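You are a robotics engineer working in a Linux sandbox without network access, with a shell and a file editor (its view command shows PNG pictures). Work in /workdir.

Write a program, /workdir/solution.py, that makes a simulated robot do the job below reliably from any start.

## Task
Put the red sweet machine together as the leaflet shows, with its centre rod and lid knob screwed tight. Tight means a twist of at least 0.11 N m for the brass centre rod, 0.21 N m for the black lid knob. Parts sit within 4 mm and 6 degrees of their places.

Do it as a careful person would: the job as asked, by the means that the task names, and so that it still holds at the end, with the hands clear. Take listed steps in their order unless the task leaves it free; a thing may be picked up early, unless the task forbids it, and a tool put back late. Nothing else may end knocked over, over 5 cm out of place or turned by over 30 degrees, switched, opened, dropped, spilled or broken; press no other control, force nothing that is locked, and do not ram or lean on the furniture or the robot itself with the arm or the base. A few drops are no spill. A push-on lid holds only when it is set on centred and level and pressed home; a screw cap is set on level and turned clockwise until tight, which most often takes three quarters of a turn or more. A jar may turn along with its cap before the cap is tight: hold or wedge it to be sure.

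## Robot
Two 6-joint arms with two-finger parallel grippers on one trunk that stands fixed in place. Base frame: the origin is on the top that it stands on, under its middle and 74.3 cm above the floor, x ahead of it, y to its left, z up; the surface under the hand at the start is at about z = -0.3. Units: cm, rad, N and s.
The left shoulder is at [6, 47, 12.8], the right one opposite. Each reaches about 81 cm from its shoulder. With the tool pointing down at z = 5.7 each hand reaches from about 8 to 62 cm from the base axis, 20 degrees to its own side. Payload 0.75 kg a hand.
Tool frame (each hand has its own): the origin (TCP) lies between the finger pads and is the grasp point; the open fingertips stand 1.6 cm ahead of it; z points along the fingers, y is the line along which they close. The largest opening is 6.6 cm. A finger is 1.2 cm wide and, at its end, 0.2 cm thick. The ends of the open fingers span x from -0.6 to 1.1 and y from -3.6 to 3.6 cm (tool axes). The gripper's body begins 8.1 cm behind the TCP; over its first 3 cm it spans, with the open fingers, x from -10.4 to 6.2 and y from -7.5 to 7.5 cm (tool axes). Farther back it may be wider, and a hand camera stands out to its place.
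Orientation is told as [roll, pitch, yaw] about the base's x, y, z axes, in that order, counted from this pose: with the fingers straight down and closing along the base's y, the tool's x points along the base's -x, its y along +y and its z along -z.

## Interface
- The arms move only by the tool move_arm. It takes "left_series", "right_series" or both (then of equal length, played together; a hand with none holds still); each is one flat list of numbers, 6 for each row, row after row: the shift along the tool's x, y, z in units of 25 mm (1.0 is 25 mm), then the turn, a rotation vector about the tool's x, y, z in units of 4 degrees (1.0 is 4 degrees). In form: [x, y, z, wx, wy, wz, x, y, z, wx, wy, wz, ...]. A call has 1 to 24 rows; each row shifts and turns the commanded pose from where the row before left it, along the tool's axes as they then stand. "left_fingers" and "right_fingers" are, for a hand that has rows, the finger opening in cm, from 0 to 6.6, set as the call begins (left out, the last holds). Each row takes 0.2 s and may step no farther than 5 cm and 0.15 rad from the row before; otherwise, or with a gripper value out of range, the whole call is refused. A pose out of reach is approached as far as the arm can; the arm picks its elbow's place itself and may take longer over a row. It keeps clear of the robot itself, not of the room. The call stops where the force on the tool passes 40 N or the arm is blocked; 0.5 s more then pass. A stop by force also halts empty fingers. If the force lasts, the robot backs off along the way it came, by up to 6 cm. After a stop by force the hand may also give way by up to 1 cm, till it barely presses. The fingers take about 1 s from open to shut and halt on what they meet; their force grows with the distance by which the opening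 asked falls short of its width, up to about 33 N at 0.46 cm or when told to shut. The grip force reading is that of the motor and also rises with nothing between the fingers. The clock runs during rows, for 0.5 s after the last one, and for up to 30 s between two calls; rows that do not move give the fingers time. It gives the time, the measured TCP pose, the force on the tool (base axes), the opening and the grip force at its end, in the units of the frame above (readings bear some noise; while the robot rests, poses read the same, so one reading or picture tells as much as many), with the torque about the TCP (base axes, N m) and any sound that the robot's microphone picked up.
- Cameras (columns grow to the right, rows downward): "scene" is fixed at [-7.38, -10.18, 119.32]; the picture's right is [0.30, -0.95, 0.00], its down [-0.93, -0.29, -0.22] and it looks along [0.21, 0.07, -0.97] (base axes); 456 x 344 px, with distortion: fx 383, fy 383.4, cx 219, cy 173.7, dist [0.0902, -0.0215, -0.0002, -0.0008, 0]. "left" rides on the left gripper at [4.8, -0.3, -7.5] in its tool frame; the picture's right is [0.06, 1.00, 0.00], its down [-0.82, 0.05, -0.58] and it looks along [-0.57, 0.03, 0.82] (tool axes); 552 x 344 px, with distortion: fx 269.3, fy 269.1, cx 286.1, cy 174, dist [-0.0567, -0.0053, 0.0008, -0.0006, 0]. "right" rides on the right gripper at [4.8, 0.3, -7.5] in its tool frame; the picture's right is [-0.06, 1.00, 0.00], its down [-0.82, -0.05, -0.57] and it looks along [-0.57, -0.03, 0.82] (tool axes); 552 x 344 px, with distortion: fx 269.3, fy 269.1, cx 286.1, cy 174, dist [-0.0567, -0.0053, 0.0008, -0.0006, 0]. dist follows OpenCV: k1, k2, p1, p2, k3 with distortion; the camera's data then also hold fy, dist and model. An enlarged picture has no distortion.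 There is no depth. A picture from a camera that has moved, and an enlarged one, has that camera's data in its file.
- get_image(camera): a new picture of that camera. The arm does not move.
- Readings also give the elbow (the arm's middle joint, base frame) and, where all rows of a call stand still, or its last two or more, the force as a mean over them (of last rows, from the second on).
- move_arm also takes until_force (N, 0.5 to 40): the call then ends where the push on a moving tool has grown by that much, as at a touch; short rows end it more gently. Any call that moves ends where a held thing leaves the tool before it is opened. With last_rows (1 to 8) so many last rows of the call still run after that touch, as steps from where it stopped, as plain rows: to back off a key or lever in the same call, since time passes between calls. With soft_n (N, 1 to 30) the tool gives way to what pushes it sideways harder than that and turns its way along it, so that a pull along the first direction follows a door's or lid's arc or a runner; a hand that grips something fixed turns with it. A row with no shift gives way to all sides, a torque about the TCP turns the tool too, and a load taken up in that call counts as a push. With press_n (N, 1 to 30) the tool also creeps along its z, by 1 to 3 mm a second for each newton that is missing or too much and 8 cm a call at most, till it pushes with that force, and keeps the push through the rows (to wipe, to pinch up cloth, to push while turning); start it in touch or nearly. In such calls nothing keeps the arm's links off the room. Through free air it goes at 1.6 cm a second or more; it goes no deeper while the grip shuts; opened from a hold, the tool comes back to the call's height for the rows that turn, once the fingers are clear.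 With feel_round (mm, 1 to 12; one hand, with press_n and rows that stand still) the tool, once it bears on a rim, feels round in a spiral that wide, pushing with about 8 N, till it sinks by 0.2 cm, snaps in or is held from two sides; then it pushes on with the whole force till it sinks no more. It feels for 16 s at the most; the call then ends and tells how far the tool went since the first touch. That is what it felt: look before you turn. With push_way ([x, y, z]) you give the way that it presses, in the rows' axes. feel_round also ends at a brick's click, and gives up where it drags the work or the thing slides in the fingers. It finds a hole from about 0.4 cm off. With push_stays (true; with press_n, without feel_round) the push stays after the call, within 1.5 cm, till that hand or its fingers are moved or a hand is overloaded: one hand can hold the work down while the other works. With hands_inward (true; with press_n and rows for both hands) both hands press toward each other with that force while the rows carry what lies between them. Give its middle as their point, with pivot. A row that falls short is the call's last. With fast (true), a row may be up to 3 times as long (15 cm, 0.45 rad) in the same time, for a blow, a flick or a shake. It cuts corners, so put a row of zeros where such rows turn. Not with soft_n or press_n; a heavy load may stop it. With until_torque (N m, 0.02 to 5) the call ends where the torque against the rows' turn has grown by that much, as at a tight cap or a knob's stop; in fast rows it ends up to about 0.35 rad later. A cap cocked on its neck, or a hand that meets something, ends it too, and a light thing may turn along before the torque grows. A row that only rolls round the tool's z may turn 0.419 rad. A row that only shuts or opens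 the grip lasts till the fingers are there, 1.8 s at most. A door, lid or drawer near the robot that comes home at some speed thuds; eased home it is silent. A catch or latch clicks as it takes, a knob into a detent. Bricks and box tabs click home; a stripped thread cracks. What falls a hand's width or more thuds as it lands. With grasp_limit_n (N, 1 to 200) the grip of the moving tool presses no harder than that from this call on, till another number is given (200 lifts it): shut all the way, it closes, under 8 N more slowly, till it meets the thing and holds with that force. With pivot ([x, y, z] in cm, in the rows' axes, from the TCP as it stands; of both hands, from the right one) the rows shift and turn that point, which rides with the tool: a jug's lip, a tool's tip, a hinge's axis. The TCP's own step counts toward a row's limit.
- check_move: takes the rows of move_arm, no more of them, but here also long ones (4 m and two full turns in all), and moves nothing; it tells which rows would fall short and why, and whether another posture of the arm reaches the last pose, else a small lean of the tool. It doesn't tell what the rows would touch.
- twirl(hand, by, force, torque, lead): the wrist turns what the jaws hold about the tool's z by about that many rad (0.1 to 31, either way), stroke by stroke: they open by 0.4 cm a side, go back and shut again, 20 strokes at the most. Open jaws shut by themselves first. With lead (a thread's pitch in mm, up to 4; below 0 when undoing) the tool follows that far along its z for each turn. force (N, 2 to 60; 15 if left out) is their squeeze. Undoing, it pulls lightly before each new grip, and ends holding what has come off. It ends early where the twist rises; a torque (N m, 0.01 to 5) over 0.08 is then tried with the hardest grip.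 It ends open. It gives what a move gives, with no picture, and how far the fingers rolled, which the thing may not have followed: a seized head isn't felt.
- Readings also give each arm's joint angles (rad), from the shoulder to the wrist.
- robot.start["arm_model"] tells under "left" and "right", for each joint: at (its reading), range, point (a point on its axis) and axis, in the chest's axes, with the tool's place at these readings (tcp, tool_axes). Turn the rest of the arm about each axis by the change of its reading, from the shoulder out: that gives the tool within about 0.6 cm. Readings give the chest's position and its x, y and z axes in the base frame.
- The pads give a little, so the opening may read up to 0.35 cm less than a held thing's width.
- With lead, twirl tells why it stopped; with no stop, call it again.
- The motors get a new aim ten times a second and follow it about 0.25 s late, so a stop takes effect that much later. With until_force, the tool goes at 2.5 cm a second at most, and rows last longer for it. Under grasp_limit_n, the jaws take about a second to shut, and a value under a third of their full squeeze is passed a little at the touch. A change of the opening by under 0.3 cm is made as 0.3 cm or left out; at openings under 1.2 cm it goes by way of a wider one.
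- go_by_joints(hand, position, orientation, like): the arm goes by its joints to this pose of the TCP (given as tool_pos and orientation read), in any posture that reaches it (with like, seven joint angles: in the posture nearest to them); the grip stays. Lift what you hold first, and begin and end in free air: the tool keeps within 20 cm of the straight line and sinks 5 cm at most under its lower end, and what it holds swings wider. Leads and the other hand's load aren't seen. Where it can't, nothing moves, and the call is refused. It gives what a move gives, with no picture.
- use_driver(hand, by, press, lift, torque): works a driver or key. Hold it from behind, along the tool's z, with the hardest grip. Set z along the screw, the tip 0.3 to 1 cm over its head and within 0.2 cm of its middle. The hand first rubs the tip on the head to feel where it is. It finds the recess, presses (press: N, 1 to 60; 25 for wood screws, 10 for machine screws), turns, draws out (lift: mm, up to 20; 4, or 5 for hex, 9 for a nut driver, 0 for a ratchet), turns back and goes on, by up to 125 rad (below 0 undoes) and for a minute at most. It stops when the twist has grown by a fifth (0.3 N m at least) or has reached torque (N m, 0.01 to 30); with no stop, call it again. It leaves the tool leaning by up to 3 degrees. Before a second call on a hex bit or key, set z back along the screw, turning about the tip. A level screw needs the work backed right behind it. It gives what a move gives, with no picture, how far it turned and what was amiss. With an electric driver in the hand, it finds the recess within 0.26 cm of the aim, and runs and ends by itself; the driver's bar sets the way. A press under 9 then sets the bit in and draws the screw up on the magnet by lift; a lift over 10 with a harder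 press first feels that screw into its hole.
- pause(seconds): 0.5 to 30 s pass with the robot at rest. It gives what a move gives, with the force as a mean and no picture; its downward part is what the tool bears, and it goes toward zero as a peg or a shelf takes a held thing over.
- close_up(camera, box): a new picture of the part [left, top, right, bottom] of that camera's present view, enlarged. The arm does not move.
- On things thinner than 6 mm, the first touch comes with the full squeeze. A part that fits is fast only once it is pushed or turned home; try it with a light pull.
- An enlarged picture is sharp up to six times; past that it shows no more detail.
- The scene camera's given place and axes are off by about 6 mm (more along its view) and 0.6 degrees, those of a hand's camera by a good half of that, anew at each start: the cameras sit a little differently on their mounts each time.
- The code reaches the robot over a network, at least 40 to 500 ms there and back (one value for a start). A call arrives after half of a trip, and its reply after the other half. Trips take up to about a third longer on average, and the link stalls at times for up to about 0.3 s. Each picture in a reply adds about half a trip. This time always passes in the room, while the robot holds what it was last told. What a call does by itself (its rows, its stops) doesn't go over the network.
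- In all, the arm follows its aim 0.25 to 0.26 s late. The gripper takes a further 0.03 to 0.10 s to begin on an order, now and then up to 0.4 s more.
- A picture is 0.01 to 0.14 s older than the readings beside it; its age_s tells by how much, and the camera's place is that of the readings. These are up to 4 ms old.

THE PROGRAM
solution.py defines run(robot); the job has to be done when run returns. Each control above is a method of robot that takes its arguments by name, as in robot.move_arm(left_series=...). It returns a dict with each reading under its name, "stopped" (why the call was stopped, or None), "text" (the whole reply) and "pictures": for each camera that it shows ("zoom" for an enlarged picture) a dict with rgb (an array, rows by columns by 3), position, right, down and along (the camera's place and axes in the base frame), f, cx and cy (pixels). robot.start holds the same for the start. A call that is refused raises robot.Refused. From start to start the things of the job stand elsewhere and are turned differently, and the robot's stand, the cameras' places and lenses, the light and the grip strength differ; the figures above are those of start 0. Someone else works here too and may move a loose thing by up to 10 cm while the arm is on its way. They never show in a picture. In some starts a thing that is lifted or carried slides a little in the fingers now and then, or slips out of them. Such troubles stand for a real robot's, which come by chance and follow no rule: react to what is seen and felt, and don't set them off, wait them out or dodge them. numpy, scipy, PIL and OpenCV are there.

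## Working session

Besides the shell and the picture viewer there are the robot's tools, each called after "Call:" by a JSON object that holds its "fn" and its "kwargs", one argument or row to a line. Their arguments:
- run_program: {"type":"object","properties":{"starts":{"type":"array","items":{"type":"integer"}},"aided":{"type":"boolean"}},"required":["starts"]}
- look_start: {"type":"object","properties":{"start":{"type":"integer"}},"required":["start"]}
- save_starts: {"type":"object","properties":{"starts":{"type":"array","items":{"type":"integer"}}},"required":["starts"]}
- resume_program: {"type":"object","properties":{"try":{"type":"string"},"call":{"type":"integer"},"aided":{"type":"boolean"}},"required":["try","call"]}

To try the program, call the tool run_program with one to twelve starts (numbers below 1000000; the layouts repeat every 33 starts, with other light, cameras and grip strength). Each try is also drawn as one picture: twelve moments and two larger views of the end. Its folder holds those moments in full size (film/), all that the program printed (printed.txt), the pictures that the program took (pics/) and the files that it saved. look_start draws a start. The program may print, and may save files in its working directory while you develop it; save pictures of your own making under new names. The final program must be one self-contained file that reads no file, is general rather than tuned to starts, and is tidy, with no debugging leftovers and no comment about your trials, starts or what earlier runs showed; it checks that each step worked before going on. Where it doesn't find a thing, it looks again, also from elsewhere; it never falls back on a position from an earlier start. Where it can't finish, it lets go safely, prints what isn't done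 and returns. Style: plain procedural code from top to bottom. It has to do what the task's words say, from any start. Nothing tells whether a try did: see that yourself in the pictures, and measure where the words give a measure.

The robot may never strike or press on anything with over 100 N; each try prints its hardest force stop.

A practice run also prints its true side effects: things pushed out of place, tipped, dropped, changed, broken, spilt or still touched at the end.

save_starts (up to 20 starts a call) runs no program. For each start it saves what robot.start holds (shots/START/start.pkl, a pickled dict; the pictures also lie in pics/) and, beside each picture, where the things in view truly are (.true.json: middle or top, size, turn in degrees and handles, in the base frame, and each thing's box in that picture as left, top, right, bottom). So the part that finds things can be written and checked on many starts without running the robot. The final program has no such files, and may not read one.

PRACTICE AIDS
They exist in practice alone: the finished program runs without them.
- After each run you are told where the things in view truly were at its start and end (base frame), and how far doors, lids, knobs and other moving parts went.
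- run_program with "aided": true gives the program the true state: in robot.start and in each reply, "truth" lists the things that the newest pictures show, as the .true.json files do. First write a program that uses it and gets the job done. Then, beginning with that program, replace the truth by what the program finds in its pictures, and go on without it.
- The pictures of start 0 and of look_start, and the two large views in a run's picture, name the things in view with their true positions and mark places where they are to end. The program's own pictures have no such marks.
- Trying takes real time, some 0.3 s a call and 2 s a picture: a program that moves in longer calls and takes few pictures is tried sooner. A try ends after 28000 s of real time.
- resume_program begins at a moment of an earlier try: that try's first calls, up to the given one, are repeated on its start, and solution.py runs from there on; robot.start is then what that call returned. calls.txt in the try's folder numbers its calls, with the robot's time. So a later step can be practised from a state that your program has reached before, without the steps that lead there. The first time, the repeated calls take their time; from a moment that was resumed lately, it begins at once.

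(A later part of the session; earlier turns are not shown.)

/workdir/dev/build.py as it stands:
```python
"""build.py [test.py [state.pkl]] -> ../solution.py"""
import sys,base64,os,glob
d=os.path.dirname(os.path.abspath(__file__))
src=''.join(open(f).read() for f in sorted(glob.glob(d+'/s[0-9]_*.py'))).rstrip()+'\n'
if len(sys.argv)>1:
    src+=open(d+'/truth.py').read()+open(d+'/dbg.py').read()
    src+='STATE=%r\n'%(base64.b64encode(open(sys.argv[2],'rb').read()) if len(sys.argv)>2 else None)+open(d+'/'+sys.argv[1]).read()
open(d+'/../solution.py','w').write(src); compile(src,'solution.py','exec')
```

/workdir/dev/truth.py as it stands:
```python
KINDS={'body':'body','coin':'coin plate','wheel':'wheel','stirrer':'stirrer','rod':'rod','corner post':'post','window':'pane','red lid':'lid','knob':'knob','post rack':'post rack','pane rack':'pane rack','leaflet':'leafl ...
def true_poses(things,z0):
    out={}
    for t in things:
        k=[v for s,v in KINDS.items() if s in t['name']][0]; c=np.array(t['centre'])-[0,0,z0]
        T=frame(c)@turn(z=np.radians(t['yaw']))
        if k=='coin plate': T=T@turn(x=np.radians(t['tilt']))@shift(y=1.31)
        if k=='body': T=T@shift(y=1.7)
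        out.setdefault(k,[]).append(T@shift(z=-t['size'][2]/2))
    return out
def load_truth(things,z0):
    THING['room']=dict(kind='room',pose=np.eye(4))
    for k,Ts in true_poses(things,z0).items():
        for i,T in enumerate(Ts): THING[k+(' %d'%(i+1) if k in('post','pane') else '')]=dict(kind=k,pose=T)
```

```bash
cd /workdir/dev; cat s7_job.py s8_screw.py s9_main.py
```

```text
# ---------------------------------------------------------------- measuring parts closely

def fit_held(name, views):
    """Fit a held part where it should be, and where it may have rolled or slid to. These have to fit clearly better."""
    T, pads = pose_of(name), tool(holder(name)) @ shift(z=1)
    rolled = [T @ turn(z=angle) for angle in np.linspace(-0.21, 0.21, 15)] if kind_of(name) in HUBBED else [T]
    swung = [pads @ turn(y=angle) @ inv(pads) @ T for angle in np.linspace(-0.3, 0.3, 25)]
    starts = (T, match(name, rolled, lattice(0.4, 0.4, 3 if kind_of(name) in TALL else 0.4, 0.2), views, 0.25)[1],
              match(name, swung, lattice(1.2, 0.2, 1.2, 0.2) @ pads[:3, :3].T, views, 0.25)[1])
    first, *others = (refine(name, start, views, (0.2, 0.15, 0.2, 0.02, 0.04, 0.02), pads, 0.25) for start in starts)
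    better = [fit for fit in others if fit["share"] > first["share"] + 0.05 and fit["count"] > first["count"]]
    return max(better, key=lambda fit: fit["share"], default=first)


def look_again(robot, hand, name, earlier):
    """Fit a part's pose to earlier views and a new one. The new one counts most: it shares the errors of the hand."""
    view = photograph(robot, hand, points_of(name), 1.8)
    views = earlier + [view]
    fit = fit_held(name, views) if holder(name) else fit_resting(name, [pose_of(name)], views)
    fit = fit_one_view(name, fit["pose"], view)
    if fit["share"] < 0.5 and not holder(name):
        THING["body" if THING[name].get("fitted") else name]["lost"] = True
        raise Trouble(f"the {name} isn't where it was")
    set_pose(name, fit["pose"])
    return views


def views_around(robot, hand, name):
    """Two pictures of a part at the machine, from different sides."""
    views, tried = [], []
    for _ in range(5):
        points = np.vstack([points_of(name)[::len(SKIN[kind_of(name)]) // 30 + 1], deck_points()])
        go_and_see(robot, hand, points, (20, 38), from_new_side(tried, points, 0.65), (name, "body"))
        tried.append(sight(hand))
        stood = pose_of("body")
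        view = machine_view(robot, hand, name)
        views = [dict(old, pose=pose_of("body") @ inv(stood) @ old["pose"]) for old in views] + [view] * bool(view)
        if len(views) == 2:
            return views
    THING["body"]["lost"] = True
    raise Trouble("the machine isn't where it was")


def measure_hold(robot, hand):
    """Measure the held part against the machine, so that the hand's own errors drop out."""
    arm = ARM[hand]
    name = arm["held"]
    stood = pose_of("body")
    views = views_around(robot, OTHER[hand], name)
    if apart(stood, pose_of("body"))[0] > 0.8 or apart(stood, pose_of("body"))[1] > 0.1:
        raise Trouble("the machine has been moved")
    travel(robot, OTHER[hand], PARKED)
    own = machine_view(robot, hand, name, slack=0)
    fit = fit_held(name, views + [own] * bool(own))
    if fit["share"] < 0.4:
        raise Trouble(f"the {name} can't be made out in the fingers")
    set_pose(name, fit["pose"])
    distance, angle = apart(inv(arm["grip"]), arm["grasp"]["pose"])
    if distance > 0.6 or angle > 0.09:
        arm["grasp"] = dict(arm["grasp"], pose=inv(arm["grip"]), away=back_off(kind_of(name), inv(arm["grip"])))
        raise Trouble(f"the {name} has slid in the fingers")


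# ---------------------------------------------------------------- taking and leaving parts

def grips(hand, grasp):
    return max(grasp["width"] - 0.45, 0.1) < ARM[hand]["width"] < grasp["width"] + 0.35


def release(robot, hand):
    arm = ARM[hand]
    set_pose(arm["held"], pose_of(arm["held"]))
    arm["held"] = None
    set_fingers(robot, hand, arm["grasp"]["width"] + 0.8, 5)
    glide(robot, hand, tool(hand) @ shift(z=1.2 - arm["grasp"]["away"]), pace=0.7)


def close_in(robot, hand, name, grasp):
    """Look at a part from two sides and bring the open fingers around it."""
    def before():
        return pick_poses(kind_of(name), pose_of(name), grasp)[2]

    ARM[hand]["grasp"] = grasp
    last_side = unit((before() @ ARM[hand]["eye"])[:3, 3] - points_of(name).mean(0))
    go_and_see(robot, hand, points_of(name), (16, 26),
               lambda way: abs(unit(way) @ last_side - 0.65) + 3 * max(0, 0.6 - unit(way)[2]), (name,))
    views = look_again(robot, hand, name, [])
    set_fingers(robot, hand, max(grasp["opening"], 4.5), 1)
    travel(robot, hand, joints(hand, before()))
    look_again(robot, hand, name, views)
    set_fingers(robot, hand, grasp["opening"], 1)
    THING[name]["tried"].append(grasp["pose"])
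    at = pose_of(name) @ grasp["pose"]
    glide(robot, hand, at @ shift(z=1 - grasp["away"]), at @ shift(z=-0.5), pace=0.7)
    glide(robot, hand, at, pace=0.2)
    settle(robot, hand, at)


def pick(robot, hand, name, grasp):
    """Take a part from where it rests, or from the other hand."""
    giver = holder(name)
    close_in(robot, hand, name, grasp)
    at, _, before, lifted = pick_poses(kind_of(name), pose_of(name), grasp)
    set_fingers(robot, hand, 0, 6)
    if not grips(hand, grasp):
        set_fingers(robot, hand, grasp["opening"], 5)
        glide(robot, hand, before, pace=0.7)
        raise Trouble(f"the fingers missed the {name}")
    THING[name].update(tried=[], doubts=0, last=None)
    off = inv(tool(hand)) @ at
    if giver:
        release(robot, giver)
    else:
        THING[name]["home"] = pose_of(name)
    ARM[hand].update(held=name, grip=shift(off[0, 3], 0, off[2, 3]) @ turn(y=rotvec(off)[1]) @ inv(grasp["pose"]))
    if giver:
        park(robot, giver)
    else:
        glide(robot, hand, lifted, pace=0.5)


def lower(robot, hand, aim, entry, floor, berth=(0, 0)):
    """Lower the held part till it is floor above the aim, or till it bears on something. Returns its height above the aim.

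    It is steered closely over the aim till it has sunk to entry, and keeps the berth till shortly before that.
    """
    def offset():
        return pose_of(ARM[hand]["held"])[:3, 3] - aim[:3, 3]

    leeway = 0.04 if kind_of(ARM[hand]["held"]) == "pane" else 0.18  # most seats guide a part, but the posts give way
    stall, waits, free_force = 0, 0, 1
    for _ in range(70):
        side, height = offset()[:2], offset()[2]
        above = height > entry + 0.05 and stall < 0.3
        if height < floor + 0.1 or (height < entry and np.abs(side).max() > 0.7):
            break
        side -= np.multiply(berth, height > entry + 0.9) if above else np.clip(side, -leeway, leeway)
        drop = 0.2 if abs(height - entry) < 0.9 or height < max(floor, 0) + 0.9 else 0.35 if above else 0.6
        if above and height < entry + 0.45 and np.abs(side).max() > 0.07 and waits < 5:
            drop, waits = 0, waits + 1
        force = nudge(robot, hand, np.r_[-0.6 * side, -drop])[hand + "_wrist_force"][2]
        sinks = height - offset()[2] > max(0.4 * drop, 0.05)
        stall = 0 if sinks else stall + drop
        if stall > 1.15 or force > free_force + (5 if stall > 0.3 else 14):
            break
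        if sinks and above:
            free_force = max(free_force, force)
    return offset()[2]


def set_down(robot, hand, spot):
    arm = ARM[hand]
    name = arm["held"]
    entry = 2 if kind_of(name) in RACKS else 0.2
    travel(robot, hand, joints(hand, shift(z=3 + entry / 2) @ spot @ inv(arm["grip"])))
    glide(robot, hand, shift(z=1 + entry) @ spot @ inv(arm["grip"]), pace=0.4)
    lower(robot, hand, spot, entry, -0.6)
    nudge(robot, hand, (0, 0, 0.4))
    release(robot, hand)
    set_pose(name, spot)
    park(robot, hand)


# ---------------------------------------------------------------- fitting parts to the machine

def insert(robot, hand, goal):
    """Lower the held part into its seat. Where it meets the rim, lift it and try again a little to one side."""
    arm = ARM[hand]
    kind = kind_of(arm["held"])
    _, entry, _, short = SEAT[kind]
    berth = -0.3 * (kind == "coin plate") * pose_of("body")[:2, 1]  # the plate has to pass the edge of the deck
    for scatter in (0, 0.03, 0.07):
        aim = pose_of("body") @ goal @ shift(*DICE.normal(0, scatter, 2))
        hover = shift(*berth, hover_height(kind)) @ aim @ inv(arm["grip"])
        rise = shift(z=max(hover[2, 3] - tool(hand)[2, 3], 0)) @ tool(hand)
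        glide(robot, hand, between(rise, hover, 0.5), hover, shift(z=-0.3) @ hover, pace=0.3)
        settle(robot, hand, shift(z=-0.3) @ hover, 0.35)
        height = lower(robot, hand, aim, entry, short or -0.6, berth)
        if height < short + (0.45 if kind == "pane" else 0.27):
            nudge(robot, hand, (0, 0, 0.4 * (short == 0)))
            return
        if height < entry - 1:
            break
    glide(robot, hand, hover, pace=0.4)
    raise Trouble(f"the {arm['held']} doesn't go into its seat")


def inspect(robot, hand, name, goal):
    """Check from two sides that a part sits in its place, and in doubt from two more."""
    for _ in range(2):
        views = views_around(robot, hand, name)
        place = pose_of("body") @ goal
        fit = refine(name, place, views, (0.2, 0.2, 0.3, 0.02, 0.02, 0.05), place, 0.3)
        if fit["share"] > 0.48 and misfit(kind_of(name), fit["pose"], place) < 0.4:
            THING[name].update(pose=fit["pose"], fitted=True)
            return
    THING[name].update(lost=True, doubts=THING[name]["doubts"] + 1)
    raise Trouble(f"the {name} isn't in its place")


def carry_over(robot, hand, place):
    """Bring the held part down to just above its place. Returns the turn in which it is to go in."""
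    name, grasp = ARM[hand]["held"], ARM[hand]["grasp"]
    best = best_goal(name, place, hand, grasp)
    if not best:
        raise Trouble(f"this hold doesn't bring the {name} to its place")
    hover = place_poses(kind_of(name), best[1], grasp)[0]
    higher = next(pose for pose in (shift(z=z) @ hover for z in (1.5, 1, 0.5, 0)) if reach(hand, pose) is not None)
    travel(robot, hand, joints(hand, higher))
    glide(robot, hand, hover, pace=0.4)
    return best[1]


def advance(robot, kind, place):
    """Bring a part of this kind one grasp nearer to the place. Returns whether it is there."""
    names = [name for name, thing in THING.items() if thing["kind"] == kind and not thing.get("fitted")]
    for name in names:
        goal = nearest_goal(kind, place, pose_of(name))
        if not holder(name) and THING[name]["doubts"] < 2 and misfit(kind, pose_of("body") @ goal, pose_of(name)) < 0.8:
            inspect(robot, free_hand(pose_of(name)[:3, 3]), name, goal)
            return True
    names = [name for name in names if holder(name)] or names
    direct, name = min(((plan_direct(name, place), name) for name in names), key=lambda pair: cost_of(pair[0]))
    plan = direct and direct[1:]
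    while not plan and names:
        name = names.pop()
        plan = plan_two_grasps(name, place)
    plan = plan or plan_two_grasps(name, None)
    if not plan:
        raise Trouble(f"no grasp brings a {kind} to its place")
    hand, grasp = plan[:2]
    park(robot, OTHER[hand])
    if not holder(name):
        pick(robot, hand, name, grasp)
    if direct:
        goal = carry_over(robot, hand, place)
        measure_hold(robot, hand)
        insert(robot, hand, goal)
        release(robot, hand)
        inspect(robot, hand, name, goal)
    elif kind in TALL:
        travel(robot, hand, joints(hand, plan[2] @ grasp["pose"]))
        pick(robot, plan[3], name, plan[4])
    else:
        set_down(robot, hand, plan[2])
    return bool(direct)


# ---------------------------------------------------------------- screwing

PITCH, THREAD_TURN = 0.125, 24.5
TWIST = {"rod": 0.11, "knob": 0.21}  # N m at which each is tight
PRESS = {"rod": 2.5, "knob": 5}  # N that keep the thread engaged and the machine from turning along
WRIST_DRAG = 0.05  # N m that the wrist reads when it turns freely


def stroke_angles(hand, name, grasp):
    """The widest clockwise sweep about the part's axis that the hand can make with this grasp."""
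    sweeps, before = [[]], None
    for angle in np.arange(0, -4 * np.pi, -0.1):
        T = THING[name]["pose"] @ turn(z=angle) @ grasp["pose"]
        q = joints(hand, T)
        fine = strain(hand, [T, shift(z=0.5) @ T]) < 0.8 and squeeze(hand, [shift(z=-0.2) @ T], grasp["opening"], name, 0) < np.inf
        if not fine or before is None or np.abs(q - before).max() > 0.5:
            sweeps.append([])
        if fine:
            sweeps[-1].append(angle)
        before = q
    return np.array(max(sweeps, key=len))


def plan_strokes(name):
    """The hand, the grasp, the sweep and the angle at which to come in and go out."""
    best, least = None, np.inf
    for grasp in sorted({g["tilt"]: g for g in GRASPS[kind_of(name)]}.values(), key=lambda g: abs(g["tilt"])):
        grasp = dict(grasp, pose=shift(z=0.4) @ grasp["pose"])  # the fingers creep down as they press and turn
        for hand in HANDS if abs(grasp["tilt"]) / 20 < least - 0.5 else ():
            angles = stroke_angles(hand, name, grasp)
            doors = [(abs(angle - angles.mean()), angle) for angle in angles
                     if reach(hand, THING[name]["pose"] @ turn(z=angle) @ grasp["pose"] @ shift(z=-grasp["away"])) is not None]
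            cost = abs(grasp["tilt"]) / 20 + 30 / max(len(angles), 1)
            if doors and len(angles) > 6 and cost < least:
                best, least = (hand, grasp, angles, min(doors)[1]), cost
    if best is None:
        raise Trouble(f"no hand can turn the {name}")
    return best


def screw_tight(robot, name):
    """Turn a part clockwise, stroke by stroke, till it holds its twist at once in each new grip."""
    hand, grasp, angles, door = plan_strokes(name)
    thing, needed = THING[name], TWIST[kind_of(name)]
    thing.setdefault("turned", 0.0)

    def at(angle):
        return thing["pose"] @ turn(z=angle) @ grasp["pose"]

    def sweep(start, end):
        path = [joints(hand, at(angle)) for angle in np.linspace(start, end, int(abs(end - start) / 0.11) + 2)]
        if any(q is None for q in path):
            raise Trouble(f"the {name} is out of reach")
        return path

    def resists(torque):
        return torque > needed * (0.5 if thing["turned"] > 0.75 * THREAD_TURN else 1)

    def tighten(angle, finest):
        """One stroke, which ends soon after the part resists. Returns the angle reached and the highest twist."""
        torques = [0]
        while angle > angles[-1] + 0.05 and sum(map(resists, torques)) < 3 and torques[-1] < 1.3 * needed:
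            step = min(np.clip(THREAD_TURN - 3 - thing["turned"], finest, 0.9), angle - angles[-1])
            step = min(step, 0.1) if resists(torques[-1]) else step
            reply = follow(robot, hand, sweep(angle, angle - step), PRESS[kind_of(name)])
            torques.append(reply[hand + "_wrist_torque"][2] - WRIST_DRAG)
            thing["pose"] = thing["pose"] @ shift(z=-PITCH * step / (2 * np.pi) * (thing["turned"] < THREAD_TURN))
            angle, thing["turned"] = angle - step, thing["turned"] + step
            if not grips(hand, grasp):
                return angle, 0
        return angle, max(torques)

    park(robot, OTHER[hand])
    close_in(robot, hand, name, dict(grasp, pose=turn(z=door) @ grasp["pose"]))
    angle, held, limit = door, [], thing["turned"] + 1.6 * THREAD_TURN
    while sum(torque > 1.15 * needed for torque in held[1:]) < 2 and len(held) < 7 and thing["turned"] < limit:
        start = angles[0] if not held or angle < angles[-1] + 1 else angle - 0.15
        follow(robot, hand, sweep(angle, start))
        settle(robot, hand, at(start))
        set_fingers(robot, hand, 0, 5)
        angle, torque = tighten(start, 0.1 if held else 0.2)
        held = held * int(start - angle < 0.85) + [torque] if resists(torque) else []
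        follow(robot, hand, [ARM[hand]["q"]] * 3, **{hand + "_fingers": grasp["opening"]})
    follow(robot, hand, sweep(angle, door))
    glide(robot, hand, at(door) @ shift(z=-grasp["away"]), pace=0.7)
    if len(held) < 3 or max(held) < needed:
        raise Trouble(f"the {name} doesn't get tight")
    print(f"The {name} held a twist of {max(held):.2f} N m.")
    inspect(robot, hand, name, upright(0, 0, 0, SEAT[kind_of(name)][0] - THREAD))
    return True


# ---------------------------------------------------------------- the job

def get_clear(robot, hand):
    """Draw the hand out of a tight spot: upward with a part, backward without."""
    arm, T = ARM[hand], tool(hand)
    if not arm["held"] and "grasp" in arm and arm["width"] < arm["grasp"]["width"] + 0.5:
        follow(robot, hand, [arm["q"]] * 4, **{hand + "_fingers": arm["grasp"]["opening"]})
    for distance in range(14):
        pose = shift(z=distance) @ T if arm["held"] else T @ shift(z=-distance)
        q = joints(hand, pose)
        if q is None:
            break
        if clearance(hand, q) > 0.8:
            if distance:
                glide(robot, hand, pose, pace=0.5)
            break
    park(robot, hand)


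def persist(robot, step, *details):
    """Repeat a step till it is done. After a mishap, get the hands clear and look for what has gone astray."""
    mishap = None
    for _ in range(10):
        try:
            if mishap:
                for hand in HANDS:
                    get_clear(robot, hand)
                find_lost_things(robot)
                mishap = None
            if step(robot, *details):
                return
        except Trouble as trouble:
            print("Trying again:", trouble)
            mishap = trouble
    raise mishap or Trouble("a part gets no nearer to its place")


def let_go(robot):
    for hand, arm in ARM.items():
        try:
            get_clear(robot, hand)
            name = arm["held"]
            if name:
                spots = [THING[name]["home"]] + free_spots(name)
                best = cheapest([(strain(hand, pick_poses(kind_of(name), spot, arm["grasp"])), spot) for spot in spots],
                                lambda spot: pick_room(name, spot, hand, arm["grasp"]))
                if best:
                    set_down(robot, hand, best[1])
        except Trouble as trouble:
            print(f"The {hand} hand isn't clear:", trouble)


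def run(robot):
    wake(robot)
    to_do = list(SEAT)
    try:
        persist(robot, calibrate_arms)
        persist(robot, find_parts)
        while to_do:
            kind = to_do[0]
            for place in sorted(places(kind), key=lambda place: -min(map(cost_of, ways_to_place(kind, place)), default=0)):
                persist(robot, advance, kind, place)
            if kind in TWIST:
                persist(robot, screw_tight, kind)
            to_do.pop(0)
        print("The sweet machine is assembled.")
    except Trouble as trouble:
        print(f"Stopped because {trouble}. Not done: {', '.join(to_do)}.")
    let_go(robot)
```

```bash
cd /workdir/dev; cat s6_find.py; cat mock.py | head -120
```

```text
# ---------------------------------------------------------------- finding things on the table

TABLE = (np.array([26, -4, 0]), 32, 56)  # an area: its middle and half sizes
RACKS = {"post": [shift(x, y, 0.6) for x in (-3.5, 3.5) for y in (-7.2, -0.5, 0.5, 7.2)],  # seats, for either turn of the rack
         "pane": [shift(0, y, 0.6) for y in (-7.7, -2.7, 2.7, 7.7)]}
LARGEST_FIRST = ("leaflet", "post rack", "post", "pane rack", "pane", "lid", "wheel", "rod", "coin plate", "stirrer", "knob")


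def survey(robot, area, count):
    """Pictures from high above, count from each free hand, that show an area from several sides."""
    spots = lattice(*area[1:], 0, 3) + area[0] + (0, 0, 1)
    views, need = [], np.ones(len(spots))

    def shown(view):
        way = view["pose"][:3, 3] - spots
        return in_sight(view, spots) * np.clip((70 - np.linalg.norm(way, axis=1)) / 30, 0, 1) * (unit(way)[:, 2] > 0.5)

    def gain(option):
        _, view, share = option
        own_side = np.clip(0.6 + spots[:, 1] / SHOULDER[view["camera"]][1, 3], 0.2, 1)
        return share @ (need * own_side) * min([1] + [apart(view["pose"], old["pose"])[0] / 15 for old in views])

    for hand in [hand for hand in HANDS if not ARM[hand]["held"]]:
        park(robot, OTHER[hand])
        postures = [q for spot in DICE.choice(spots, 80) for q, way in viewpoints(hand, spot, (32, 48), 50)
                    if unit(way)[2] > 0.6 and clearance(hand, q) > 4]
        options = [(q, view, shown(view)) for q in postures for view in [sight(hand, q)]]
        for _ in range(count if options else 0):
            travel(robot, hand, max(options, key=gain)[0])
            views.append(photograph(robot, hand, spots, 5))
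            need *= 1 - 0.55 * shown(views[-1])
    return views


def red_heaps(views):
    """The two spots of the table over which the views show the most red, in a bulk like the body's."""
    spots = lattice(*TABLE[1:], 0, 1.5) + TABLE[0]
    bulk = np.array([(4.5 * np.cos(angle), 4.5 * np.sin(angle), z) for angle in circle(5) for z in (2, 6, 10)])
    points = (spots[:, None] + bulk).reshape(-1, 3)
    seen, red = np.zeros((2, len(points)))
    for view in views:
        shown = in_sight(view, points)
        columns, rows = project(view, points[shown]).astype(int).T
        colours = view["tone"][rows, columns]
        red[shown] += np.clip((colours[:, 0] / colours[:, 1:].max(1) - 1.2) / 0.15, 0, 1)
        seen += shown
    score = red.reshape(len(spots), -1).sum(1) / (seen.reshape(len(spots), -1).sum(1) + 8)
    first = spots[score > 0.9 * score.max() - 1e-9]
    first = first[np.linalg.norm(first - spots[score.argmax()], axis=1) < 6].mean(0)
    return first, spots[np.argmax(score * (np.linalg.norm(spots - first, axis=1) > 15))]


def busy_blocks(views, area, fringe):
    """The middles of the 5 cm squares of an area that lie within fringe of where nearly all views show edges of no known thing."""
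    spots = lattice(*area[1:], 0, 1) + area[0] + (0, 0, 0.8)
    seen, busy = np.zeros((2, len(spots)))
    for view in views:
        shown = in_sight(view, spots)
        columns, rows = project(view, spots[shown]).astype(int).T
        rough = np.linalg.norm(cv2.morphologyEx(view["tone"], cv2.MORPH_GRADIENT, np.ones((3, 3))), axis=2)
        plain = np.uint8(rough < max(11, 3 * np.median(np.r_[0, rough[rows, columns]])))
        busy[shown] += cv2.distanceTransform(plain, cv2.DIST_L2, 3)[rows, columns] < 0.9 * pixels_per_cm(view, spots[shown])
        seen += shown
    busy = np.uint8((busy > 0.7 * seen) & (free_space(spots, ("clutter",)) > 0.7))
    cores = cv2.erode(busy.reshape(2 * area[2] + 1, -1), np.ones((3, 3)), borderValue=0)
    return 5 * np.unique(np.round(spots[cv2.dilate(cores, np.ones((2 * fringe + 1,) * 2)).ravel() > 0] / 5), axis=0)


def radius_of(kind, T):
    """How far a shape at pose T reaches out sideways from its middle."""
    return np.linalg.norm((apply(T, SKIN[kind]) - apply(T, middle_of(kind)))[:, :2], axis=1).max()


def stances(kind, rest, pitch):
    """A resting pose, centred on the origin and turned in steps that shift its rim by pitch."""
    step = pitch / radius_of(kind, rest)
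    alike = 1 if rest[2, 2] < 0.99 else SEAT[kind][2] if kind in SEAT else 2
    yaws = np.arange(-0.6, 0.6, step) - np.pi / 2 if kind == "leaflet" else np.arange(0, 2 * np.pi / alike, step)
    return [turn(z=yaw) @ frame(apply(rest, middle_of(kind)) * (-1, -1, 0)) @ rest for yaw in yaws]


def table_guesses(name, views, area, rests):
    """(score, pose) of the best match in each part of the area that may hold the thing."""
    kind, found = kind_of(name), []
    pitch, fringe = (1.0, 3) if BOUNDS[kind][1] > 8 else (0.5, 0)
    poses = [T for rest in rests for T in stances(kind, rest, 1.8 * pitch)]
    for block in lattice(10, 30, 0, 5) + (62, 0, 0) if kind == "leaflet" else busy_blocks(views, area, fringe):
        spots = lattice(3, 3, 0, pitch) + block + (0, 0, 1.1)
        spots = spots[free_space(spots, ("clutter",)) > 1]
        if len(spots):
            clearest = sorted(views, key=lambda view: -in_sight(view, spots).sum() * pixels_per_cm(view, block))[:5]
            found.append(match(name, [frame(block) @ T for T in poses], (spots - block) * (1, 1, 0), clearest, 1.3 * pitch))
    return found


def vacant(kind, seats):
    """The seats that no part of this kind is known to fill."""
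    filled = [pose_of(name) for name, thing in THING.items() if thing["kind"] == kind and thing["pose"] is not None]
    return [T for T in seats if all(apart(T, other)[0] > 2 for other in filled)]


def seat_guesses(name, views, seats):
    return [(match(name, [T], lattice(0.8, 0.8, 0, 0.4), views, 0.7)[0], T) for T in vacant(kind_of(name), seats)]


def likeliest(kind, found, count):
    """The best of these (score, pose) that lie apart from each other."""
    kept = []
    for score, T in sorted(found, key=lambda guess: -guess[0]):
        if all(np.linalg.norm(apply(T, middle_of(kind)) - apply(other, middle_of(kind))) > 0.9 + 2 * (kind not in RACKS) for _, other in kept):
            kept.append((score, T))
    return kept[:count]


def match_toppled(name, T, views, pitch):
    """(score, pose) for a toppled part within a few pitches of the pose T, however it has rolled."""
    middle = frame(middle_of(kind_of(name)))
    poses = [T @ middle @ turn(*lean) @ turn(z=roll / 4) @ inv(middle) for lean in lattice(2, 2, 0, 1) * pitch / 6 for roll in circle(6)]
    return match(name, poses, pitch * lattice(2, 2, 5, 1) @ T[:3, :3].T, views, 1.6 * pitch)


def toppled_guesses(name, views, last):
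    """(score, pose) for a tall part that has toppled from its last pose, whatever it now leans or lies on."""
    kind = kind_of(name)
    found = [match(name, [frame((*last[:2, 3], 1.5), rot(lean)) @ turn(z=yaw_of(last))], lattice(3.6, 3.6, 1.2, 0.6), views, 0.9)
             for lean in lattice(1.8, 1.8, 0, 0.15) if np.linalg.norm(lean) < 1.85]
    found = [(score, T) for score, T in found if np.percentile(free_space(apply(T, SKIN[kind]), ("clutter",)), 25) > 0]
    return [match_toppled(name, T, views, 0.3) for _, T in likeliest(kind, found, 3)]


def guesses(name, views, area):
    """Yields (score, pose) for where a thing may be: where it last was or below that, in its rack, toppled, and on the table."""
    def filling(T):
        scores = [score for score, _ in seat_guesses(content + " 1", views, [T @ seat for seat in RACKS[content]])]
        return sum(sorted(scores)[-4:]) / 4

    kind, last = kind_of(name), THING[name].get("last")
    rack, content = THING.get(kind + " rack", {}).get("pose"), kind.removesuffix(" rack")
    if last is not None:
        goals = [pose_of("body") @ nearest_goal(kind, place, last) for place in places(kind)] if kind in SEAT else []
        yield from seat_guesses(name, views, [last] + [T for T in goals if np.hypot(*(T - last)[:2, 3]) < 2])
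    if rack is not None:
        yield from likeliest(kind, seat_guesses(name, views, [rack @ seat for seat in RACKS[kind]]), 3)
    if kind in TALL:
        lasts = vacant(kind, [thing["last"] for thing in THING.values() if thing["kind"] == kind and thing.get("last") is not None])
        yield from likeliest(kind, [guess for T in lasts for guess in toppled_guesses(name, views, T)], 2)
    if last is not None or kind not in RACKS:
        found = table_guesses(name, views, area, RESTING[kind][:1] if last is None else RESTING[kind])
        if content != kind:
            found = [(score + filling(T), T) for score, T in likeliest(kind, found, 10)]
        yield from likeliest(kind, found, 3)


def confirm(robot, name, T):
    """Look closely, from two sides, whether a thing is near the pose T. If so, note where it is."""
    kind = kind_of(name)
    points, middle = apply(T, SKIN[kind]), frame(apply(T, middle_of(kind)))
    hand, views = free_hand(middle[:3, 3]), []
    park(robot, OTHER[hand])
    for _ in range(2):
        go_and_see(robot, hand, points, (22, 36 + BOUNDS[kind][1]), from_new_side(views, points, 0.8))
        views.append(photograph(robot, hand, points, 2))
    if kind in TALL and T[2, 2] < 0.99:
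        T = match_toppled(name, T, views, 0.2)[1]
    swung = [middle @ turn(z=rim / radius_of(kind, T)) @ inv(middle) @ T for rim in np.linspace(-2.1, 2.1, 15) * (1, 0.2)[kind in RACKS]]
    T = fit_resting(name, swung, views)["pose"]
    fits = [fit_one_view(name, T, view) for view in views]
    if min(fit["share"] for fit in fits) > 0.45 and sum(fit["share"] for fit in fits) > 1.1:
        THING[name].update(pose=T, lost=False)
    return not THING[name]["lost"]


def find_machine(robot):
    mark, views = landmark()[0], []
    for slack in (2, 12, 12, 16, 16):
        hand = free_hand(pose_of("body")[:3, 3] + DICE.uniform(-20, 20, 3))
        park(robot, OTHER[hand])
        go_and_see(robot, hand, deck_points(), (24 + slack / 2, 45), from_new_side(views, deck_points(), 0.8), (mark,))
        views.append(sight(hand))
        if machine_view(robot, hand, mark, slack):
            THING["body"]["lost"] = False
            return
    raise Trouble("the machine can't be found")


def lost_things():
    """Forget where the lost things were, and name them. A rack and its parts are lost together."""
    for kind in RACKS:
        loose = [thing for thing in THING.values() if thing["kind"] in (kind, kind + " rack") and not thing.get("fitted")]
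        if any(thing.get("lost") for thing in loose):
            for thing in loose:
                thing["lost"] = True
    lost = [name for name, thing in THING.items() if thing.get("lost")]
    for name in lost:
        if THING[name]["pose"] is not None:
            THING[name].update(last=pose_of(name), pose=None)
    return lost


def find_lost_things(robot, views=None):
    """Search for lost things: in these views or where they last were, and then all over the table."""
    if THING["body"].get("lost") and SIGHTINGS:
        find_machine(robot)
    area = next(((np.round(points_of(name).mean(0) * (1, 1, 0)), 20, 20) for name, thing in THING.items()
                 if thing.get("lost") and thing["pose"] is not None), TABLE)
    THING["clutter"]["pose"] = np.eye(4)
    for _ in range(3):
        lost = lost_things()
        if lost:
            views = views or survey(robot, area, 7 if area is TABLE else 3)
            lost = [name for name in lost if not any(confirm(robot, name, T) for _, T in guesses(name, views, area))]
            views, area = None, TABLE
    THING["clutter"]["pose"] = None
    if lost:
        raise Trouble(f"the {lost[0]} can't be found")


def find_body(robot):
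    """Find the body by its colour, and calibrate one arm on it. Returns that arm."""
    views = [make_view(camera, picture) for camera, picture in robot.start["pictures"].items()]
    for count in (0, 3, 3):
        for hand in HANDS:
            park(robot, hand)
        views += [photograph(robot, "scene")] + (survey(robot, TABLE, count) if count else [])
        for spot in red_heaps(views):
            THING["body"]["pose"] = frame(spot)
            if calibrate(robot, free_hand(spot)):
                return free_hand(spot)
            THING["body"]["pose"] = None
            SIGHTINGS.clear()
    raise Trouble("the body can't be found")


def find_front(views):
    """The deck looks alike from four sides; the base plate, the rails and the tray tell which is the front."""
    turns = [pose_of("body") @ turn(z=angle) for angle in circle(4)]
    THING["body"]["kind"] = "front"
    scores = [match("body", [T], lattice(0.2, 0.2, 0, 0.2), views, 0.6)[0] for T in turns]
    THING["body"].update(kind="body", pose=turns[np.argmax(scores)])


def calibrate_arms(robot):
    SIGHTINGS.clear()
    THING.update({"room": dict(kind="room", pose=np.eye(4)), "body": dict(kind="body", pose=None),
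                  "clutter": dict(kind="clutter", pose=np.eye(4)), "tall clutter": dict(kind="clutter", pose=shift(58, 0, 13))})
    if not calibrate(robot, OTHER[find_body(robot)]):
        raise Trouble("one of the cameras can't make out the body")
    return True


def find_parts(robot):
    views = survey(robot, TABLE, 7)
    find_front(views)
    for kind in LARGEST_FIRST:
        for name in [f"{kind} {number}" for number in (1, 2, 3, 4)] if kind in RACKS else [kind]:
            THING.setdefault(name, dict(kind=kind, pose=None, lost=True, tried=[], doubts=0))
    find_lost_things(robot, views)
    del THING["tall clutter"]
    return True


"""mock.py starts... : control flow + planning on a perfect kinematic robot, no vision"""
import json,time,sys,glob,pickle,traceback
for f in sorted(glob.glob('s[0-9]_*.py'))+['truth.py']: exec(compile(open(f).read(),f,'exec'))
M={}
def take_readings(r,old=take_readings): return old(r) if 'time' in r else r
def anchor(robot,hand): ARM[hand]['calls']=0
def give(q): return np.zeros(6),np.zeros(6)+1e-6
STIFFNESS=STIFFNESS*1e3
def play(robot,hand,commands,**o):
    a=ARM[hand]; M['calls']+=(len(commands)+23)//24; M['rows']+=len(commands)
    for c in commands:
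        d,an=apart(chain(a['command'])[0],chain(c)[0]); a['command']=c
        if d>4.6 or an>.145: print('  BIG ROW',round(d,1),round(an,3),traceback.extract_stack()[-3].name)
    a['q']=commands[-1]; M['q3']=max(M.get('q3',0),max(c[2] for c in commands))
    if hand+'_fingers' in o: a['width']=o[hand+'_fingers'] or M['w']
    t=[t['turned'] for t in (THING['rod'],THING['knob']) if 'turned' in t]
    return {'stopped':None,hand+'_wrist_force':[0,0,0],hand+'_wrist_torque':[0,0,.3*bool(t and t[-1]>25)]}
def photograph(robot,camera,points=None,margin=1): M['pics']+=1; return sight(camera)
def match(name,poses,shifts,views,pitch): return 1,pose_of(name)
def refine(name,T,views,spread,about=None,span=.4):
    n=sum(len(visible_edges(v,name,T)[0]) for v in views)
    if n<20 and traceback.extract_stack()[-2].name!='fit_machine': print('  FEW',name,n,traceback.extract_stack()[-2].name)
    return dict(pose=T,share=1,count=n,information=np.eye(6))
def pick(robot,hand,name,grasp,old=pick): M["picks"]=M.get("picks","")+" %s%s%d"%(name[:2],hand[0].upper(),grasp["tilt"]); M.update(w=grasp['width'],turn=0); return old(robot,hand,name,grasp)
def lower(robot,hand,aim,entry,floor,*a,old=lower,**k): return old(robot,hand,aim,entry,max(floor,0),*a,**k)
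def find_lost_things(robot): pass
def calibrate_arms(robot): return True
def find_parts(robot):
    for h in HANDS: c=NOMINAL.copy(); c[14]=-z0; set_calibration(h,c)
    load_truth(th,z0); THING.setdefault('leaflet',dict(kind='leaflet',pose=upright(66,0,-np.pi/2)))
    for k in SEAT:
        for i in range(4 if k in('post','pane') else 1):
            n=k+(' %d'%(i+1))*(k in('post','pane'))
            if n not in THING: THING[n]=dict(kind=k,pose=None); THING[n]['pose']=frame(free_spots(n)[0][:3,3])
    for n,t in THING.items():
        t.update(tried=[],doubts=0)
        if t['kind'] in SEAT: t['pose']=shift(z=DICE.uniform(-.25,.1))@t['pose']
    for h in HANDS: park(robot,h)
    return True
for s in map(int,sys.argv[1:]):
    th=max((json.load(open('../shots/%d/pics/000_%s.true.json'%(s,c)))['things'] for c in ('scene','left','right')),key=len)
    z0=th[0]['foot_top_z'][0]; THING.clear(); t0=time.time(); M.update(calls=0,rows=0,pics=0)
    class R: start=pickle.load(open('../shots/%d/start.pkl'%s,'rb'))
    print('start',s); run(R); print('  ',M['calls'],'calls',M['rows'],'rows',M.pop("picks"),'q3 %.2f'%M.pop('q3'),flush=True)
```

```bash
cd /workdir/dev; python3 build.py; cp ../solution.py ../dev/clean_1505.py; (python3 mock.py $(seq 0 16) > o1.txt 2>&1 &) ; (python3 mock.py $(seq 17 32) > o2.txt 2>&1 &); sleep 570; cat o1.txt o2.txt | cut -c1-220
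```

```text
start 0
The rod held a twist of 0.25 N m.
The knob held a twist of 0.25 N m.
The sweet machine is assembled.
   772 calls 5768 rows  coR16 whR0 stL-8 roR-8 poR16 poR0 poR0 poR0 paL-35 paL35 paL-35 paR-25 paL25 liR8 knR0 q3 2.52
start 1
The rod held a twist of 0.25 N m.
The knob held a twist of 0.25 N m.
The sweet machine is assembled.
   768 calls 5645 rows  coL-45 whL0 stL0 roL16 poL35 poL55 poR-35 poR-65 poL0 paL16 paL16 paL0 paL0 liR55 knL0 q3 2.49
start 2
The rod held a twist of 0.25 N m.
The knob held a twist of 0.25 N m.
The sweet machine is assembled.
   771 calls 5698 rows  coR-16 whL0 stL0 roR-16 poR8 poR35 poR16 poR0 paL-45 paR-25 paL16 paL0 paL8 liR25 knR16 q3 2.40
start 3
The rod held a twist of 0.25 N m.
The knob held a twist of 0.25 N m.
The sweet machine is assembled.
   747 calls 5314 rows  coR-8 whR0 stL35 roL35 poR0 poR0 poR0 poR0 paR25 paR-35 paR-35 paR45 liR0 knR0 q3 2.55
start 4
The rod held a twist of 0.25 N m.
The knob held a twist of 0.25 N m.
The sweet machine is assembled.
   752 calls 5396 rows  coL0 whL0 stL0 roR25 poR16 poR-45 poR35 poR8 paL35 paL25 paL8 paL8 liR35 knL8 q3 2.47
start 5
The rod held a twist of 0.25 N m.
The knob held a twist of 0.25 N m.
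The sweet machine is assembled.
   795 calls 5892 rows  coR-35 whR-8 stL0 roR0 poR0 poR0 poR8 poR0 paL16 paL16 paL-25 paR45 paL-25 paR45 liR8 knR0 q3 2.48
start 6
The rod held a twist of 0.25 N m.
The knob held a twist of 0.25 N m.
The sweet machine is assembled.
   750 calls 5422 rows  coL45 whL0 stL0 roR-25 poL16 poL16 poL35 poR8 paL-35 paL25 paL0 paL8 liR35 knL0 q3 2.39
start 7
The rod held a twist of 0.25 N m.
The knob held a twist of 0.25 N m.
The sweet machine is assembled.
   763 calls 5606 rows  coR-45 whR8 stL-16 roR0 poR0 poR0 poR0 poR0 paR45 paL-45 paL35 paL-35 paR-25 liR0 knR0 q3 2.62
start 17
The rod held a twist of 0.25 N m.
The knob held a twist of 0.25 N m.
The sweet machine is assembled.
   785 calls 5698 rows  coR45 coR-8 whL0 stL8 roR-16 poR8 poR35 poR16 poR0 paL-55 paL25 paL16 paL16 liR25 knR25 q3 2.50
start 18
The rod held a twist of 0.25 N m.
The knob held a twist of 0.25 N m.
The sweet machine is assembled.
   775 calls 5749 rows  coR0 whL0 stR0 roR8 poR8 poR0 poR0 poR16 paL0 paL16 paL16 paL-35 paR25 liR-8 knR-8 q3 2.50
start 19
The rod held a twist of 0.25 N m.
The knob held a twist of 0.25 N m.
The sweet machine is assembled.
   775 calls 5617 rows  coR-35 coL0 whL0 stL0 roL8 poL35 poR16 poR16 poR-45 paL0 paL0 paL0 paL0 liR35 knR35 q3 2.44
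start 20
The rod held a twist of 0.25 N m.
The knob held a twist of 0.25 N m.
The sweet machine is assembled.
   767 calls 5676 rows  coR-25 whL0 stL0 roR-16 poR8 poR35 poR16 poR0 paL25 paL-55 paL16 paL16 liR16 knL16 q3 2.54
start 21
The rod held a twist of 0.25 N m.
The knob held a twist of 0.25 N m.
The sweet machine is assembled.
   755 calls 5543 rows  coR-8 whL0 stL0 roR-16 poR0 poR25 poR25 poR0 paL25 paL25 paL0 paR25 liR25 knR-25 q3 2.53
start 22
The rod held a twist of 0.25 N m.
The knob held a twist of 0.25 N m.
The sweet machine is assembled.
   763 calls 5549 rows  coL0 whL0 stL0 roR8 poR8 poR25 poR0 poR0 paL-45 paL16 paL0 paL8 liR8 knR8 q3 2.48
start 23
The rod held a twist of 0.25 N m.
The knob held a twist of 0.25 N m.
The sweet machine is assembled.
   760 calls 5405 rows  coR25 whL0 stL0 roR-16 poR8 poR35 poR16 poR0 paL-45 paL25 paL8 paL8 liR25 knR16 q3 2.33
start 24
The rod held a twist of 0.25 N m.
The knob held a twist of 0.25 N m.
The sweet machine is assembled.
   772 calls 5642 rows  coR8 whL0 stL-16 roR-8 poR8 poR0 poR0 poR8 paL16 paL25 paL16 paL-35 paR-25 liR0 knL16 q3 2.59
```

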